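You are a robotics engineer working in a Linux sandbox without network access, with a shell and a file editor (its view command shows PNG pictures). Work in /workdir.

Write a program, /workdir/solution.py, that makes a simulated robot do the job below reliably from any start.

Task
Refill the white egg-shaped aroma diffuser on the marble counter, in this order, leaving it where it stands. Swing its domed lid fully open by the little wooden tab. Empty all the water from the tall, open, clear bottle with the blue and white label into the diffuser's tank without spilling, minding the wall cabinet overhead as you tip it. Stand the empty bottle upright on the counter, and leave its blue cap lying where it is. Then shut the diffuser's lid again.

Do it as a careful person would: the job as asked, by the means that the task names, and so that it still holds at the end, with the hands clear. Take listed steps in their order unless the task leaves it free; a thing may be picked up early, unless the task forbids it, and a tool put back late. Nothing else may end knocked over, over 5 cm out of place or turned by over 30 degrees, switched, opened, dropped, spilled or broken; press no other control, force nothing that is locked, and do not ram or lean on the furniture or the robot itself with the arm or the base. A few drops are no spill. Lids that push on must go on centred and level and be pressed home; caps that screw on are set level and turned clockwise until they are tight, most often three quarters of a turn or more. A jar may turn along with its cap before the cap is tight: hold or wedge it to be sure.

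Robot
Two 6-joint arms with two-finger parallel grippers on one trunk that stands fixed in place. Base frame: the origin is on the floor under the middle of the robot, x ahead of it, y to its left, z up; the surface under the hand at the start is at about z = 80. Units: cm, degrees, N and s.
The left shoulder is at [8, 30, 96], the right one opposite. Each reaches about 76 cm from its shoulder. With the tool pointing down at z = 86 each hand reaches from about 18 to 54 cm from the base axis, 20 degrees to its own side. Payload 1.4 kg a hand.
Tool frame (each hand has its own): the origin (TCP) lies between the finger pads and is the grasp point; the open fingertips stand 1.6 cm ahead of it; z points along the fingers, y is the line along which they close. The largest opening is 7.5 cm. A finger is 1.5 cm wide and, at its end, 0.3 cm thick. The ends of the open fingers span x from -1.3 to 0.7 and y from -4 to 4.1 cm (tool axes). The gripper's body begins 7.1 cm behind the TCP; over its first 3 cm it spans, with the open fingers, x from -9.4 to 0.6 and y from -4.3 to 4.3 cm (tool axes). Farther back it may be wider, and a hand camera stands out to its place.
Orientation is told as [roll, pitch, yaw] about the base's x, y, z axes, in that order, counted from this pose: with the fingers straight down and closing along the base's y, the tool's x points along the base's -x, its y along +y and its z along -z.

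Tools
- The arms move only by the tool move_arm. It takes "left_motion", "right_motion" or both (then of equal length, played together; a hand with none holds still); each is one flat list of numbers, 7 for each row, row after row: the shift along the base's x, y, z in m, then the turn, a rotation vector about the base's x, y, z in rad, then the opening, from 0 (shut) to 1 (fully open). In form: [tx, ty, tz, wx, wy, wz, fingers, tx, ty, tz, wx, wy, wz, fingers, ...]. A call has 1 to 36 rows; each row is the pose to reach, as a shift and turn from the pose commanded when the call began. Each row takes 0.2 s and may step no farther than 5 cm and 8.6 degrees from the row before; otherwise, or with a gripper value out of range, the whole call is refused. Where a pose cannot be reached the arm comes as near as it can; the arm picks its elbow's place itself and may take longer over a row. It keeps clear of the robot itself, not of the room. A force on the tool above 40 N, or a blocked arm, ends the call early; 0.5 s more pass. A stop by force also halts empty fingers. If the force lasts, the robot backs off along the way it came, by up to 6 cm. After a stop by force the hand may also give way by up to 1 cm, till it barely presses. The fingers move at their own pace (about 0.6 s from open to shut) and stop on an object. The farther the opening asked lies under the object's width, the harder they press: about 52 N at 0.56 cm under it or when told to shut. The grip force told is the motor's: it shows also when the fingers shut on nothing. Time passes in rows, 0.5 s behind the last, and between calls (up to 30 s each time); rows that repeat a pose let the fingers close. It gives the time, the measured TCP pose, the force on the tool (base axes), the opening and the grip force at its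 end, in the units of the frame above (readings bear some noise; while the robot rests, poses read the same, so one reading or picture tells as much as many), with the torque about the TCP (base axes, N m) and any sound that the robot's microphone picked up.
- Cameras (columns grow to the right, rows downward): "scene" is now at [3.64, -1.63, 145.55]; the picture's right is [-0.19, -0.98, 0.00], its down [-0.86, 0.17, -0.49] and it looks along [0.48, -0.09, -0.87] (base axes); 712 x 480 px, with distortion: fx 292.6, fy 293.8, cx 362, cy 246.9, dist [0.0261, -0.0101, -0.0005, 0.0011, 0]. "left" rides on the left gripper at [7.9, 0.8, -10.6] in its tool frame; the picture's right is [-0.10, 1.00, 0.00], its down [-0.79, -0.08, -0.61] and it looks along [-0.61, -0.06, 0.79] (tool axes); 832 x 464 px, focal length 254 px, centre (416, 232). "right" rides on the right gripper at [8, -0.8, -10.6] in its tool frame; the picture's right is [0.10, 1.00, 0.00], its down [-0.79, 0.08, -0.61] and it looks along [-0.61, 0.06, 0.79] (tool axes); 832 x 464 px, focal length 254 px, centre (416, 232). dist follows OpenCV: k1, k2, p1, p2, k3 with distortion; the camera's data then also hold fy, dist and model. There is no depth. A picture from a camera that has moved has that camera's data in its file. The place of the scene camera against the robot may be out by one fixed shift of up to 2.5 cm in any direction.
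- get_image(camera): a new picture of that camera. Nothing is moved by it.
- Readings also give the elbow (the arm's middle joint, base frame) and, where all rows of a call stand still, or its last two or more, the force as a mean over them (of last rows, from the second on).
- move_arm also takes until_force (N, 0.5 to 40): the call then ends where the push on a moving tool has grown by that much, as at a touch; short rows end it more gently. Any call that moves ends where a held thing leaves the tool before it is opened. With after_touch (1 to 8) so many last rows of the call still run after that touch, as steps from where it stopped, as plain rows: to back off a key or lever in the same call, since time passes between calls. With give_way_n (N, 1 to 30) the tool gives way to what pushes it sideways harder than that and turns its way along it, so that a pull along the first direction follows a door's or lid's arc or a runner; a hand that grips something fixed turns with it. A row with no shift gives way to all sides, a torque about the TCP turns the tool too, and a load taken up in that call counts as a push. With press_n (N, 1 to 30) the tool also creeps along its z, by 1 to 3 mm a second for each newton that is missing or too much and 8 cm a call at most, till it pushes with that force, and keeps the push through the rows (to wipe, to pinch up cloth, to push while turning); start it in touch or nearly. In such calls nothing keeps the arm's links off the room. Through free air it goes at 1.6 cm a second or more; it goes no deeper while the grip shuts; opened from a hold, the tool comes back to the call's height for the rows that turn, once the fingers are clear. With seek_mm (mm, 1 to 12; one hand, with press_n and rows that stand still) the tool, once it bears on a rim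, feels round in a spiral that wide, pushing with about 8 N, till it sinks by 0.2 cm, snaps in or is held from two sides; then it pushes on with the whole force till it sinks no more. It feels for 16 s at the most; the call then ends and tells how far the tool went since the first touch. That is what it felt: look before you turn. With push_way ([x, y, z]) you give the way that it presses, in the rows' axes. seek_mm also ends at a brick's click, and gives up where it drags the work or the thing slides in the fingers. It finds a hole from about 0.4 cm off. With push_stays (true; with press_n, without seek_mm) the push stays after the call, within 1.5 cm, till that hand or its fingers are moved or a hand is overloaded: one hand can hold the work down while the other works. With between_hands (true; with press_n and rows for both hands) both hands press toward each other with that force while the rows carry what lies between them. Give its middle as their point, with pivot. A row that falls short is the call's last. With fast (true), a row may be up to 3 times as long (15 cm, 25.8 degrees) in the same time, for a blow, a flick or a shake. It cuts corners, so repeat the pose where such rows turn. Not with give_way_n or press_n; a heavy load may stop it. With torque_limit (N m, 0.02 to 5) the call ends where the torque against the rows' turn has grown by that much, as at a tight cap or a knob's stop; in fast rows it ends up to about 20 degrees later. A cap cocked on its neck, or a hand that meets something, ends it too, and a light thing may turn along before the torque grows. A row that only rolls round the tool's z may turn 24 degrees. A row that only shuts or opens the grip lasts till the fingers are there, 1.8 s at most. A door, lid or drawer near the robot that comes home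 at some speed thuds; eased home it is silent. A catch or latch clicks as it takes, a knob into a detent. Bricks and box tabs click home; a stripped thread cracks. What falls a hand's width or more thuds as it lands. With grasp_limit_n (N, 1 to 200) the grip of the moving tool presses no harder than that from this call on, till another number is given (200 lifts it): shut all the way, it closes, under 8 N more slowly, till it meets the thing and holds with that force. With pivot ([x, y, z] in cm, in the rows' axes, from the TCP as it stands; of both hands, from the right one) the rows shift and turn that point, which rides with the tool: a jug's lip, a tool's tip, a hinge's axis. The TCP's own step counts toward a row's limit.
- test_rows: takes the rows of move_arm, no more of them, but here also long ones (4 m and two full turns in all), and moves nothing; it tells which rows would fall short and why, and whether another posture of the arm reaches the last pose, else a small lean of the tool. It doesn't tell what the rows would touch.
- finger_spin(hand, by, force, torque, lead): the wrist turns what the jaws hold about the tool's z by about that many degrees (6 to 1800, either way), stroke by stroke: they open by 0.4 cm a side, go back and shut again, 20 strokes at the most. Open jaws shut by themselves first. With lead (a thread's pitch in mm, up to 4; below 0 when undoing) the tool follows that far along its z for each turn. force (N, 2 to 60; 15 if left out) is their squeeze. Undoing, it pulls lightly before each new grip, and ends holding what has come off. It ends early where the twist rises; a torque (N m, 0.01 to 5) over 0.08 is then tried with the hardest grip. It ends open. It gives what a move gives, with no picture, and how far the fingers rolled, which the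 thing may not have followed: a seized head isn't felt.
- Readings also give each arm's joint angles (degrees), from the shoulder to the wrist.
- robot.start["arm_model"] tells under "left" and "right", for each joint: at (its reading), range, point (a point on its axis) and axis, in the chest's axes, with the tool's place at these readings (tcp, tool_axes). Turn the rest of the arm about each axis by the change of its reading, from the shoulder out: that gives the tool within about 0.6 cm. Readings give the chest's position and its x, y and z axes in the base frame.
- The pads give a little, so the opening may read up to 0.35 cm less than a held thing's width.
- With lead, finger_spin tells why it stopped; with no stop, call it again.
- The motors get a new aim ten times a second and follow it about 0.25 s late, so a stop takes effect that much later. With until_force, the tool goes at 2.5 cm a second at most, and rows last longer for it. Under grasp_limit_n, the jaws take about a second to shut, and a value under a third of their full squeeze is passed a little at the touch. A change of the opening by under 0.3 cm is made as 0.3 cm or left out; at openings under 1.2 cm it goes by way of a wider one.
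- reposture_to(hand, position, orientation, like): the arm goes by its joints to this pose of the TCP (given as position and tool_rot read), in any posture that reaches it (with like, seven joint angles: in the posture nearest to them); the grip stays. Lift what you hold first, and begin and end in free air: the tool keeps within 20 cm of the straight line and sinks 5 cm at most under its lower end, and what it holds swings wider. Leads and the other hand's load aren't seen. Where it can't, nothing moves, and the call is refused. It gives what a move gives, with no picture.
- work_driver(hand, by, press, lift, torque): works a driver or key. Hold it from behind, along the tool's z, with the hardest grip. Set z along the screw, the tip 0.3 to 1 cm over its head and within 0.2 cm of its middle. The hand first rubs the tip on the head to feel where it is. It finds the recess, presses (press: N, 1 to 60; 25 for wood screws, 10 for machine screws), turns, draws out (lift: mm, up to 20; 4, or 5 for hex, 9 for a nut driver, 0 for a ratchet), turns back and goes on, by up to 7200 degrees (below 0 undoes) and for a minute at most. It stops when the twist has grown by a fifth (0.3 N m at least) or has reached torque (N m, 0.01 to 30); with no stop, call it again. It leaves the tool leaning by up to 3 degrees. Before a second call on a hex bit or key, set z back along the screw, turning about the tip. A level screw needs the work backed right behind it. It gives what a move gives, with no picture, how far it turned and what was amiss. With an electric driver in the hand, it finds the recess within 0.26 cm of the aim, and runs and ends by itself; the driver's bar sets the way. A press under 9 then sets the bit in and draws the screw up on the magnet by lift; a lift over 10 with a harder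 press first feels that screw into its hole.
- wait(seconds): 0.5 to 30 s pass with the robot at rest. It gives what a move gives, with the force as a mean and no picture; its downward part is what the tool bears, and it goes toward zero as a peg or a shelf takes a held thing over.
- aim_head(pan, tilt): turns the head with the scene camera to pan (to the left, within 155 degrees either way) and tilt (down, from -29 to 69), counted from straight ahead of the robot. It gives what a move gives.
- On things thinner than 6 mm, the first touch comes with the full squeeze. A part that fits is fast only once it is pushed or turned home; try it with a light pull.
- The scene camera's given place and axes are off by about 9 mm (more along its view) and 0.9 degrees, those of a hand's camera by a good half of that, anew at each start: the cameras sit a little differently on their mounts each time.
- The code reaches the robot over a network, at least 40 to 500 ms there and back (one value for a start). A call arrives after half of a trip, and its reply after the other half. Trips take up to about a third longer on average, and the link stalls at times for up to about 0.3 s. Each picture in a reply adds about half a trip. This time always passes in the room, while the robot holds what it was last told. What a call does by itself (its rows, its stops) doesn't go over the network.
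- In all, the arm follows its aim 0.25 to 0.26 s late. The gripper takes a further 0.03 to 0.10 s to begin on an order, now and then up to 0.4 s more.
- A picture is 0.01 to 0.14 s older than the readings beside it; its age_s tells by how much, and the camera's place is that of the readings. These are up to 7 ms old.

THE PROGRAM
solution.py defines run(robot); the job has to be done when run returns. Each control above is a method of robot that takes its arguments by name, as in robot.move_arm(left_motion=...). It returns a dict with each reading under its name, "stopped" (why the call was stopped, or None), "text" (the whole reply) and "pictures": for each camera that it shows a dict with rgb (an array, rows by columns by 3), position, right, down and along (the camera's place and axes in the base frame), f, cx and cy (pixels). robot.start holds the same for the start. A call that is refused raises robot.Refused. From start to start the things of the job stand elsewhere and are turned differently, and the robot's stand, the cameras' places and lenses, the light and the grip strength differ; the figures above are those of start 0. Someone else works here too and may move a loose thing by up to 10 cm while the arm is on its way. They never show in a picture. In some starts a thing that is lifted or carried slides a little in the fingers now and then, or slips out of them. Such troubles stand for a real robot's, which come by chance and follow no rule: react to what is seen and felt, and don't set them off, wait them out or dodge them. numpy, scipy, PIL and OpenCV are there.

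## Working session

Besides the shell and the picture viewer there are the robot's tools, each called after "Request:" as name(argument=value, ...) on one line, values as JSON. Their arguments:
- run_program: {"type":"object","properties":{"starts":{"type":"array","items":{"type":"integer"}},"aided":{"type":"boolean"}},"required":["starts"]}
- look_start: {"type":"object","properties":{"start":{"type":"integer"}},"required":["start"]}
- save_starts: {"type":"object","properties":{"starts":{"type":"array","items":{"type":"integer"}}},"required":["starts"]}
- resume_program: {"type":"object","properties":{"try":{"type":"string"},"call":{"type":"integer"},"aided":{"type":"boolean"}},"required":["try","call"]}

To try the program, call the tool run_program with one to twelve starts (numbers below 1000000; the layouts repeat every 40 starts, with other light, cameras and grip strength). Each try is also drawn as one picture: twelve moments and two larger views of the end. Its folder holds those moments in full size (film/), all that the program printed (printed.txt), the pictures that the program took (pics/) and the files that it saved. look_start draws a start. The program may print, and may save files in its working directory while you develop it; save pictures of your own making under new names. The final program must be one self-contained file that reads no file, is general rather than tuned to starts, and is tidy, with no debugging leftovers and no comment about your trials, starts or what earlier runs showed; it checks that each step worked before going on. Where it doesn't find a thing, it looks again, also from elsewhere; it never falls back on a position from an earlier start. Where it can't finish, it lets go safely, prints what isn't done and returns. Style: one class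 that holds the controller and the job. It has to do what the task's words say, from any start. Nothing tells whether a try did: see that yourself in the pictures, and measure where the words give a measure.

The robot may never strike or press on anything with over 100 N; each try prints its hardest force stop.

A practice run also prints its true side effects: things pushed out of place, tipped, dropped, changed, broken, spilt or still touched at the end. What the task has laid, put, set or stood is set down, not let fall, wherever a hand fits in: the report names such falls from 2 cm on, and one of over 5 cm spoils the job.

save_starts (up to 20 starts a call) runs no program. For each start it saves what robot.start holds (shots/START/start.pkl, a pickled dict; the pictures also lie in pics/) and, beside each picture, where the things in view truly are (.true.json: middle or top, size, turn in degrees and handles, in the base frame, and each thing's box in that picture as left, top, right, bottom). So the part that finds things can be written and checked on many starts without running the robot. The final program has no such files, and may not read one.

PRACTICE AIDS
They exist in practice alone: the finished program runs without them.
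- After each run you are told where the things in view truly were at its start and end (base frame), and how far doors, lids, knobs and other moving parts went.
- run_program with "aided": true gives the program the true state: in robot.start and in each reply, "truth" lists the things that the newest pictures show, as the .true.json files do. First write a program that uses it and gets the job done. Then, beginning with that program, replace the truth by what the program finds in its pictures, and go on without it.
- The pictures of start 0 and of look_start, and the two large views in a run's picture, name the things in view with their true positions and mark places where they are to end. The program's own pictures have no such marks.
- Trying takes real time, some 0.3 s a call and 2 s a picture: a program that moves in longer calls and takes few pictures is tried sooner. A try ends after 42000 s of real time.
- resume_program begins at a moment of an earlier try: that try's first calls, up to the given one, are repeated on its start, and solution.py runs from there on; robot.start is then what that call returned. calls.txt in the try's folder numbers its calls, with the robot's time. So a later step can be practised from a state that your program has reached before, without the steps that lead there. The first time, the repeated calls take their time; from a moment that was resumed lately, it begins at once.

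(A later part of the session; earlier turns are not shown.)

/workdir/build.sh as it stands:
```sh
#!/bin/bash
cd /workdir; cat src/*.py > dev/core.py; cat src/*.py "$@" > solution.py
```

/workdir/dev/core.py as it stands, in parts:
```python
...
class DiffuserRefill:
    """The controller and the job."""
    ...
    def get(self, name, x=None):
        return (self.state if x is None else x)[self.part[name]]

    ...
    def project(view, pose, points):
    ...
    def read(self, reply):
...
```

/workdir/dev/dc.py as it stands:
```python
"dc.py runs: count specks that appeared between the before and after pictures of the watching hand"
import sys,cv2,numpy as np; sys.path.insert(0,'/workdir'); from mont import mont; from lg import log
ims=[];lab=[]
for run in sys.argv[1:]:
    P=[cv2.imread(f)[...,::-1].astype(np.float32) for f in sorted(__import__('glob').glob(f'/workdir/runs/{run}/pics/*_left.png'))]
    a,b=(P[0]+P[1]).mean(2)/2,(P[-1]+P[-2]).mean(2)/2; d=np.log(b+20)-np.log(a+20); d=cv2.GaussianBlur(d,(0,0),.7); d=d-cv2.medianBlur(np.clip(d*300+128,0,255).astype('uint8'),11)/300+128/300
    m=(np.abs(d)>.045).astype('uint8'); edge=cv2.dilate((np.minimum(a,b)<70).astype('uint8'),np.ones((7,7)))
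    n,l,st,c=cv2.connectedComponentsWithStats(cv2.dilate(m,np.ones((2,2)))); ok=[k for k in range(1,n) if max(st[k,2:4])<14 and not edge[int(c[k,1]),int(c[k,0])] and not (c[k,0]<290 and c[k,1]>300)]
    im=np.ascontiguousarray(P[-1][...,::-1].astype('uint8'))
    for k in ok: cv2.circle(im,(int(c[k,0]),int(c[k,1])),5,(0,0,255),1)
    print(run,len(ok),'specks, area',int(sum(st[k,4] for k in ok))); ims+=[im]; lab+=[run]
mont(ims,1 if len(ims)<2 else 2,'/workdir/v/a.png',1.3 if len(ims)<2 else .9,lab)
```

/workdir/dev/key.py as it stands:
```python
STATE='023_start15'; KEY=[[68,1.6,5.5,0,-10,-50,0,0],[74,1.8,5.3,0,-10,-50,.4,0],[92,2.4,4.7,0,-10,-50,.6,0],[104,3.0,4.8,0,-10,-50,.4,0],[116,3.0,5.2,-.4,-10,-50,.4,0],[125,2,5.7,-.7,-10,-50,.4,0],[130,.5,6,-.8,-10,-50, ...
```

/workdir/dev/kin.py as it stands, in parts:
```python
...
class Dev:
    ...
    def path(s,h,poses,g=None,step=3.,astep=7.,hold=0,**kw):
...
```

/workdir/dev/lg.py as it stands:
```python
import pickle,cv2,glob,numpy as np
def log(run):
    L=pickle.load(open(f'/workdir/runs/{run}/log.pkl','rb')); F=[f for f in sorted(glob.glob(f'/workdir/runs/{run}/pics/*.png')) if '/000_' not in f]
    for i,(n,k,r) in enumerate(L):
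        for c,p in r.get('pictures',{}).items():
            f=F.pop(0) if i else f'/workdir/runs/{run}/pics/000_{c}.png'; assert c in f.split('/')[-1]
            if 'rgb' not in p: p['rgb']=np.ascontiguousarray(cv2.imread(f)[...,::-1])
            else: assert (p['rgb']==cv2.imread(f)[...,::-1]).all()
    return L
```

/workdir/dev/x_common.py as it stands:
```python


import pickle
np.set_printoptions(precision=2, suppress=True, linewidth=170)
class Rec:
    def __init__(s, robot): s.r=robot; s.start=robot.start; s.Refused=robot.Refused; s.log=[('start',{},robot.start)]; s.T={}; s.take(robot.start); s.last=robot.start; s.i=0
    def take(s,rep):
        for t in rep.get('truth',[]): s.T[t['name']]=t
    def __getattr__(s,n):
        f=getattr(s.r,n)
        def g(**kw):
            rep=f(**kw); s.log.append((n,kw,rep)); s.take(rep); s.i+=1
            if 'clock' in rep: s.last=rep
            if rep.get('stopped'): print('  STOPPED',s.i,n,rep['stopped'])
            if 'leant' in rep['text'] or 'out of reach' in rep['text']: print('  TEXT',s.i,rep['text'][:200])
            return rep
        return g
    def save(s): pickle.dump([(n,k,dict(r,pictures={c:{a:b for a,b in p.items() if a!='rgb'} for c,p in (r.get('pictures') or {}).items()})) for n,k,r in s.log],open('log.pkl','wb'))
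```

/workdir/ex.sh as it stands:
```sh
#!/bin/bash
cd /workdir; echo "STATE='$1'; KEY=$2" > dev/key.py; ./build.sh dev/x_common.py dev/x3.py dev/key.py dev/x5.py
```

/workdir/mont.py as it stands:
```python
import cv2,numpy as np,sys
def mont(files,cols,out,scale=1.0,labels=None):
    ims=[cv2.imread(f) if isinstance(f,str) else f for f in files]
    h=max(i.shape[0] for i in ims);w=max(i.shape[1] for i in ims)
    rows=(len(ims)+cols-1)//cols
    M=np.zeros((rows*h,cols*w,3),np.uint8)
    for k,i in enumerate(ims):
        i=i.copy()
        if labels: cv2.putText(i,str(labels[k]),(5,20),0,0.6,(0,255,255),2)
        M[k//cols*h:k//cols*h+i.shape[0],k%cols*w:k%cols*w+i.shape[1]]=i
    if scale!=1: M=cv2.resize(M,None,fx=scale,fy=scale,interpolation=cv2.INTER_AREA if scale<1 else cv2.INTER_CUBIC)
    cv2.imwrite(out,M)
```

View /workdir/v/a.png

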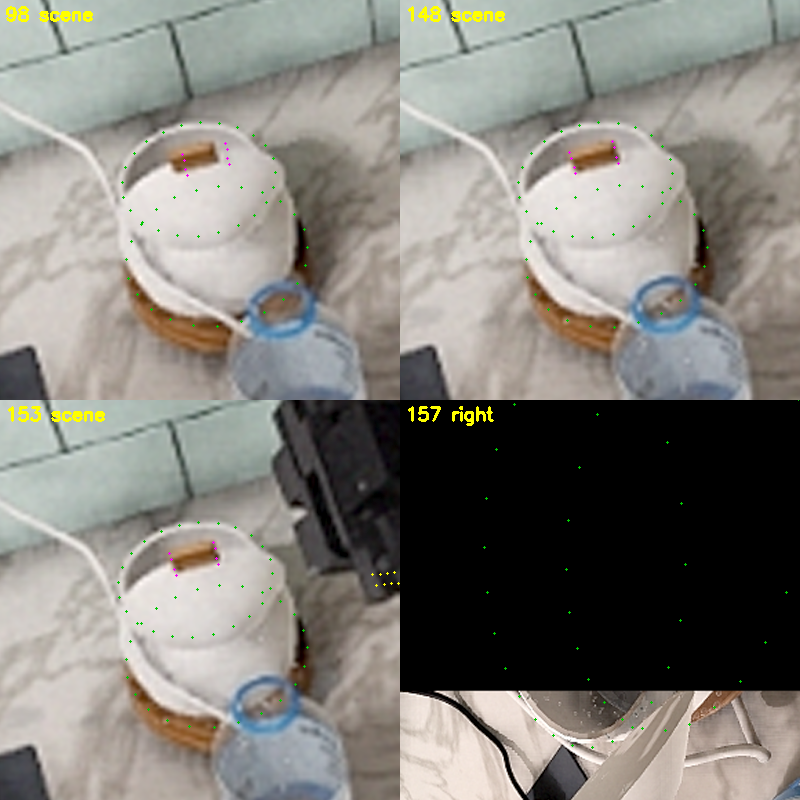

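```bash
cd /workdir && ls runs/015_start8/pics/*_left.png runs/01[6-9]_start8/pics/*_left.png | sed 's/runs.//;s/_start8.pics//;s/_left.png//' | tr '\n' ' '; cat dev/lv2.py; python3 - <<'E'
import cv2,glob,sys; sys.path.insert(0,'.')
from mont import mont
F=sorted(glob.glob('runs/021_start26/pics/*_scene.png'))[3:5]+sorted(glob.glob('runs/018_start8/pics/*_left.png'))[:2]
mont([cv2.imread(f) for f in F],2,'v/a.png',.8,F)
E
```

```text
"all pictures of some experiments"
import sys,pickle,re,cv2,numpy as np; sys.path.insert(0,'/workdir'); from mont import mont
ims=[];lab=[]
for run in sys.argv[1:]:
    L=pickle.load(open(f'/workdir/runs/{run}/log.pkl','rb')); P=[list(r['pictures'].values())[0]['rgb'] for n,k,r in L if n=='get_image']
    ims+=[np.ascontiguousarray(p[35:275,286:546,::-1]) for p in P[:-1]]+[np.ascontiguousarray(P[-1][0:240,286:546,::-1])]; lab+=[run[:3]]*len(P)
    print(run,[re.findall(r'B (\[.*?\] \d+)',l)[0] for l in open(f'/workdir/runs/{run}/notes.txt') if ' pour ' in l])
mont(ims,3,'/workdir/v/a.png',1.8,lab)ls: cannot access 'runs/015_start8/pics/*_left.png': No such file or directory
ls: cannot access 'runs/01[6-9]_start8/pics/*_left.png': No such file or directory
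```

View /workdir/v/a.png

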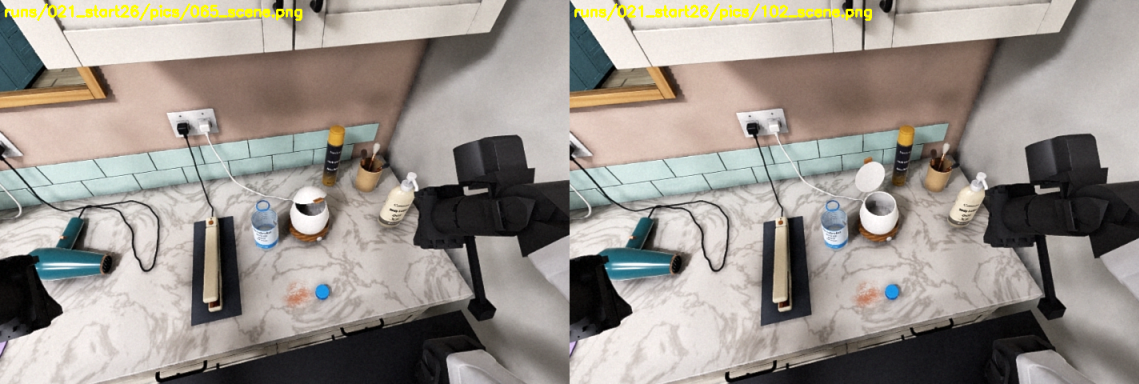

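```bash
cd /workdir && mkdir -p keep && for d in runs/021_* runs/023_*; do cp -r $d/pics keep/$(basename $d); done; sed -i "s|runs/{run}/pics/|keep/{run}/|g; s|^def log(run):|import os,shutil\ndef log(run):\n    if not os.path.isdir(f'/workdir/keep/{run}'): shutil.copytree(f'/workdir/runs/{run}'+'/pics',f'/workdir/keep/{run}')|" dev/lg.py; ./ex.sh 023_start15 "[[68,1.6,5.5,0,-10,-50,0,0],[73.5,1.0,4.8,0,-10,-50,.6,0],[92,-.5,2.7,0,-10,-50,1.4,0],[104,0,2.4,0,-10,-50,1,0],[116,-.3,3.6,-.4,-10,-50,1.4,0],[130,-.5,5.4,-.8,-10,-50,1.8,1]]"
```

```text
(no output)
```

Request:
resume_program(try="023_start15", call=99)

```text
start 15: the program ran to its end; ended at 203 s after 18 calls; force stops 0; side effects: water bottle tipped; water bottle is still touched; picture: runs/026_start15/film.png
truly, at the start (base frame, cm): aroma diffuser lid middle [68.9, -20.2, 92.0], turned to -0.0 degrees (shut 0.0, open 105.0); distilled water bottle middle [35.0, -7.3, 89.4], turned 178.0 degrees; aroma diffuser middle [68.9, -20.3, 85.5], turned -172.0 degrees; distilled water bottle cap middle [33.0, -20.0, 80.8], turned 90.0 degrees; body lotion bottle middle [50.0, -46.5, 88.7], turned -100.0 degrees; hair dryer middle [58.5, 41.5, 83.4], turned -99.0 degrees; straightener arm middle [45.2, 6.5, 85.1], turned to 9.0 degrees (shut 0.0, open 9.0); pegs drawer middle [47.0, -31.5, 63.9], slid to 0.0 (shut 0.0, open 39.0); heat mat middle [47.0, 6.5, 80.2], turned -90.0 degrees; hair straightener middle [47.3, 6.5, 82.1], turned -90.0 degrees; face cloths drawer middle [47.0, 18.5, 63.9], slid to 0.0 (shut 0.0, open 39.0); make-up brush middle [66.0, -42.7, 88.4], turned 85.0 degrees; make-up brush middle [64.8, -46.7, 87.4], turned -169.0 degrees; hair dryer cord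 middle [68.2, 37.1, 82.2]; straightener key middle [58.0, 6.5, 84.1], slid to -0.0 (shut 0.0, open 0.3); hair spray can middle [70.0, -33.5, 89.8], turned -95.0 degrees
truly, at the end (base frame, cm): aroma diffuser lid middle [69.8, -27.0, 95.6], turned to 105.0 degrees (shut 0.0, open 105.0); distilled water bottle middle [64.3, -10.9, 93.9], turned 90.0 degrees; aroma diffuser middle [69.0, -20.2, 85.5], turned -173.0 degrees; dressing counter top [34.0, 68.5, 80.0], turned -90.0 degrees; straightener key middle [58.0, 6.5, 84.1], slid to -0.0 (shut 0.0, open 0.3); aroma diffuser cord middle [75.2, -12.9, 89.1]; aroma diffuser key middle [68.2, -13.8, 82.0], slid to -0.0 (shut 0.0, open 0.3); hair straightener cord middle [72.2, 8.5, 86.8]; straightener arm middle [45.2, 6.5, 85.1], turned to 9.0 degrees (shut 0.0, open 9.0); hair straightener middle [47.3, 6.5, 82.1], turned -90.0 degrees; heat mat middle [47.0, 6.5, 80.2], turned -90.0 degrees; aroma diffuser plug middle [77.6, 3.5, 102.2], turned -90.0 degrees; hair straightener plug middle [77.6, 9.5, 102.2], turned -90.0 degrees; hair spray can middle [70.0, -33.5, 89.8], turned -95.0 degrees; hair spray can cap middle [70.0, -33.5, 100.0], turned -95.0 degrees; make-up brush middle [66.0, -42.7, 88.4], turned 85.0 degrees
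truly, parts that move: aroma diffuser lid turns from 0 (shut) to 105 (open) degrees: -0 at the start, -0 to 105 on the way, 105 at the end; straightener arm turns from 0 (shut) to 9 (open) degrees: 9 at the start, 9 to 9 on the way, 9 at the end; pegs drawer slides from 0 (shut) to 390 (open) mm: 0 at the start, 0 to 0 on the way, 0 at the end; face cloths drawer slides from 0 (shut) to 390 (open) mm: 0 at the start, 0 to 0 on the way, 0 at the end; straightener key slides from 0 (shut) to 3 (open) mm: -0 at the start, -0 to -0 on the way, -0 at the end; aroma diffuser key slides from 0 (shut) to 3 (open) mm: -0 at the start, -0 to -0 on the way, -0 at the end
gaps [1.2 0.8 0.5 0.4 0.  0.4] room [42. 39. 30. 25. 18. 12.]
```

```bash
cd /workdir; python3 dev/dc.py 026_start15
```

```text
026_start15 27 specks, area 314
```

```bash
cd /workdir; cat > dev/ds.py <<'E'
"ds.py runs: specks between the scene pictures of the surveys before and after the pour"
import sys,re,cv2,numpy as np; sys.path.insert(0,'/workdir'); from mont import mont; from lg import log
import core
ims=[];lab=[]
for run in sys.argv[1:]:
    L=log(run); N=open(f'/workdir/runs/{run}/notes.txt').read(); S=[int(a) for a in re.findall(r'\[(\d+)\] survey',N)]; p=re.findall(r'\[(\d+)\] pour',N)
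    if not p or max(S)<int(p[-1]): continue
    a,b=(L[k-2][2]['pictures']['scene'] for k in (max(s for s in S if s<int(p[0])),min(s for s in S if s>int(p[-1]))))
    D=[t for t in L[S[-1]-2][2].get('truth',[]) if t['name']=='aroma diffuser']; D=D[0]['centre'] if D else [*map(float,re.findall(r'survey.*? / \[\s*(\S+)\s+([-\d.]+)',N)[-1]),85]
    c=core.DiffuserRefill.project(core.SimpleNamespace(picture=a),(np.array(a['position']),np.column_stack([a['right'],a['down'],a['along']])),np.array(D)-[0,0,3]).astype(int)
    A,B=(np.log(x['rgb'].astype(np.float32).mean(2)+20) for x in (a,b)); w=np.eye(2,3,dtype=np.float32); m=np.zeros(A.shape,'uint8'); m[c[1]-70:c[1]+70,c[0]-70:c[0]+70]=1
    w=cv2.findTransformECC(A,B,w,cv2.MOTION_TRANSLATION,(3,30,1e-5),m,1)[1]; B=cv2.warpAffine(B,w,A.shape[::-1],flags=cv2.INTER_CUBIC|cv2.WARP_INVERSE_MAP)
    d=cv2.GaussianBlur(B-A,(0,0),.6); d=(d-cv2.GaussianBlur(d,(0,0),3))[c[1]-70:c[1]+70,c[0]-70:c[0]+70]
    ims.append(cv2.cvtColor(np.clip(d*1500+128,0,255).astype('uint8'),cv2.COLOR_GRAY2BGR)); lab.append(run[9:])
mont(ims,5,'/workdir/v/a.png',1.8,lab)
E
python3 dev/ds.py 023_start{1,24,25,38,13,15,18,19,33}
```

```text
(no output)
```

View /workdir/v/a.png

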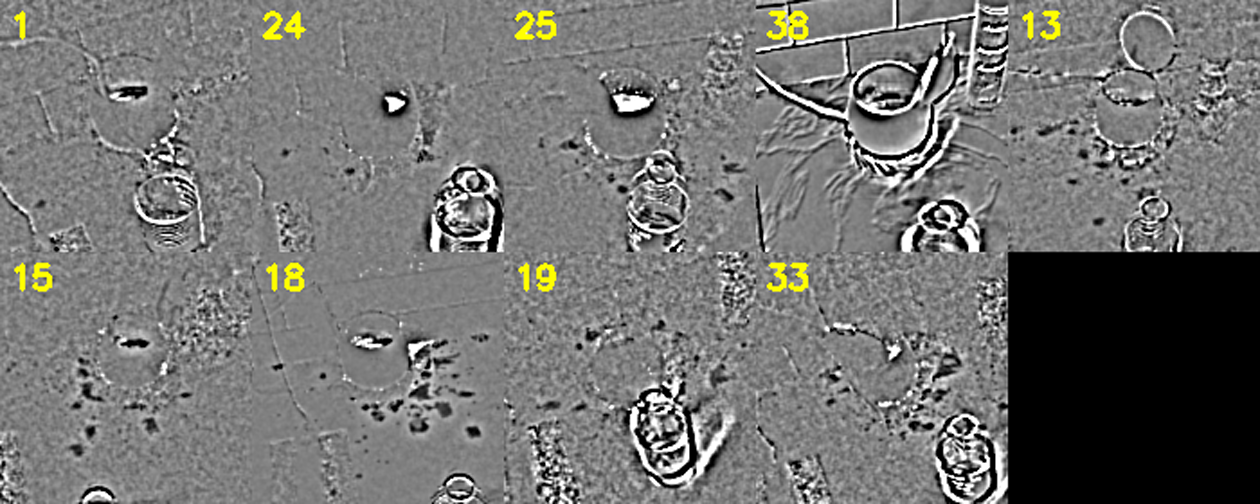

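```bash
cd /workdir; ./ex.sh 023_start15 "[[68,1.6,5.5,0,-10,-50,0,0],[73.5,.8,4.9,0,-10,-50,.6,0],[92,-1.7,2.8,0,-10,-50,1.4,0],[104,-1.2,2.4,0,-10,-50,1,0],[116,-1.4,3.6,-.4,-10,-50,1.4,0],[130,-.5,5.4,-.8,-10,-50,1.8,1]]"
```

```text
(no output)
```

Request:
resume_program(try="023_start15", call=99)

```text
start 15: the program ran to its end; ended at 200 s after 16 calls; force stops 0; side effects: water bottle tipped; spilled 15 ml or g; water bottle is still touched; something was spilt; picture: runs/027_start15/film.png
truly, at the start (base frame, cm): aroma diffuser lid middle [68.9, -20.2, 92.0], turned to -0.0 degrees (shut 0.0, open 105.0); distilled water bottle middle [35.0, -7.3, 89.4], turned 178.0 degrees; aroma diffuser middle [68.9, -20.3, 85.5], turned -172.0 degrees; distilled water bottle cap middle [33.0, -20.0, 80.8], turned 90.0 degrees; body lotion bottle middle [50.0, -46.5, 88.7], turned -100.0 degrees; hair dryer middle [58.5, 41.5, 83.4], turned -99.0 degrees; straightener arm middle [45.2, 6.5, 85.1], turned to 9.0 degrees (shut 0.0, open 9.0); pegs drawer middle [47.0, -31.5, 63.9], slid to 0.0 (shut 0.0, open 39.0); heat mat middle [47.0, 6.5, 80.2], turned -90.0 degrees; hair straightener middle [47.3, 6.5, 82.1], turned -90.0 degrees; face cloths drawer middle [47.0, 18.5, 63.9], slid to 0.0 (shut 0.0, open 39.0); make-up brush middle [66.0, -42.7, 88.4], turned 85.0 degrees; make-up brush middle [64.8, -46.7, 87.4], turned -169.0 degrees; hair dryer cord middle [68.2, 37.1, 82.2]; straightener key middle [58.0, 6.5, 84.1], slid to -0.0 (shut 0.0, open 0.3); hair spray can middle [70.0, -33.5, 89.8], turned -95.0 degrees
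truly, at the end (base frame, cm): aroma diffuser lid middle [69.8, -27.1, 95.6], turned to 105.0 degrees (shut 0.0, open 105.0); distilled water bottle middle [64.0, -11.0, 94.2], turned 82.0 degrees; aroma diffuser middle [68.9, -20.2, 85.5], turned -173.0 degrees; dressing counter top [34.0, 68.5, 80.0], turned -90.0 degrees; straightener key middle [58.0, 6.5, 84.1], slid to -0.0 (shut 0.0, open 0.3); aroma diffuser cord middle [75.2, -12.8, 89.0]; aroma diffuser key middle [68.1, -13.9, 82.0], slid to -0.0 (shut 0.0, open 0.3); hair straightener cord middle [72.2, 8.5, 86.8]; straightener arm middle [45.2, 6.5, 85.1], turned to 9.0 degrees (shut 0.0, open 9.0); hair straightener middle [47.3, 6.5, 82.1], turned -90.0 degrees; heat mat middle [47.0, 6.5, 80.2], turned -90.0 degrees; aroma diffuser plug middle [77.6, 3.5, 102.2], turned -90.0 degrees; hair straightener plug middle [77.6, 9.5, 102.2], turned -90.0 degrees; hair spray can middle [70.0, -33.5, 89.8], turned -95.0 degrees; hair spray can cap middle [70.0, -33.5, 100.0], turned -95.0 degrees; make-up brush middle [66.0, -42.7, 88.4], turned 85.0 degrees
truly, parts that move: aroma diffuser lid turns from 0 (shut) to 105 (open) degrees: -0 at the start, -0 to 105 on the way, 105 at the end; straightener arm turns from 0 (shut) to 9 (open) degrees: 9 at the start, 9 to 9 on the way, 9 at the end; pegs drawer slides from 0 (shut) to 390 (open) mm: 0 at the start, 0 to 0 on the way, 0 at the end; face cloths drawer slides from 0 (shut) to 390 (open) mm: 0 at the start, 0 to 0 on the way, 0 at the end; straightener key slides from 0 (shut) to 3 (open) mm: -0 at the start, -0 to -0 on the way, -0 at the end; aroma diffuser key slides from 0 (shut) to 3 (open) mm: -0 at the start, -0 to -0 on the way, -0 at the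 end
gaps [1.2 0.6 0.6 0.8 0.1 0.4] room [42. 39. 26. 20. 11. 12.]
```

```bash
cd /workdir; python3 dev/dc.py 027_start15; python3 - <<'E'
import cv2,glob,sys,numpy as np; sys.path.insert(0,'.')
from mont import mont
ims=[]
for r in (24,25,26,27):
    F=sorted(glob.glob(f'runs/0{r}_start15/pics/*_scene.png')); A,B=(np.log(cv2.imread(f).astype(np.float32).mean(2)+20) for f in F[-2:])
    d=cv2.GaussianBlur(B-A,(0,0),.6); d=(d-cv2.GaussianBlur(d,(0,0),3))[140:280,310:450]; ims.append(cv2.cvtColor(np.clip(d*1500+128,0,255).astype('uint8'),cv2.COLOR_GRAY2BGR))
for r in (24,25,26,27):
    F=sorted(glob.glob(f'runs/0{r}_start15/pics/*_left.png')); P=[np.log(cv2.imread(f).astype(np.float32).mean(2)+20) for f in F]
    d=cv2.GaussianBlur((P[-1]+P[-2]-P[0]-P[1])/2,(0,0),.6); d=cv2.resize((d-cv2.GaussianBlur(d,(0,0),6))[0:340,280:620],(280,280),interpolation=cv2.INTER_AREA); ims.append(cv2.cvtColor(np.clip(d*1200+128,0,255).astype('uint8'),cv2.COLOR_GRAY2BGR))
mont(ims[4:],4,'v/a.png',1,['24','25','26','27'])
E
```

```text
027_start15 78 specks, area 992
```

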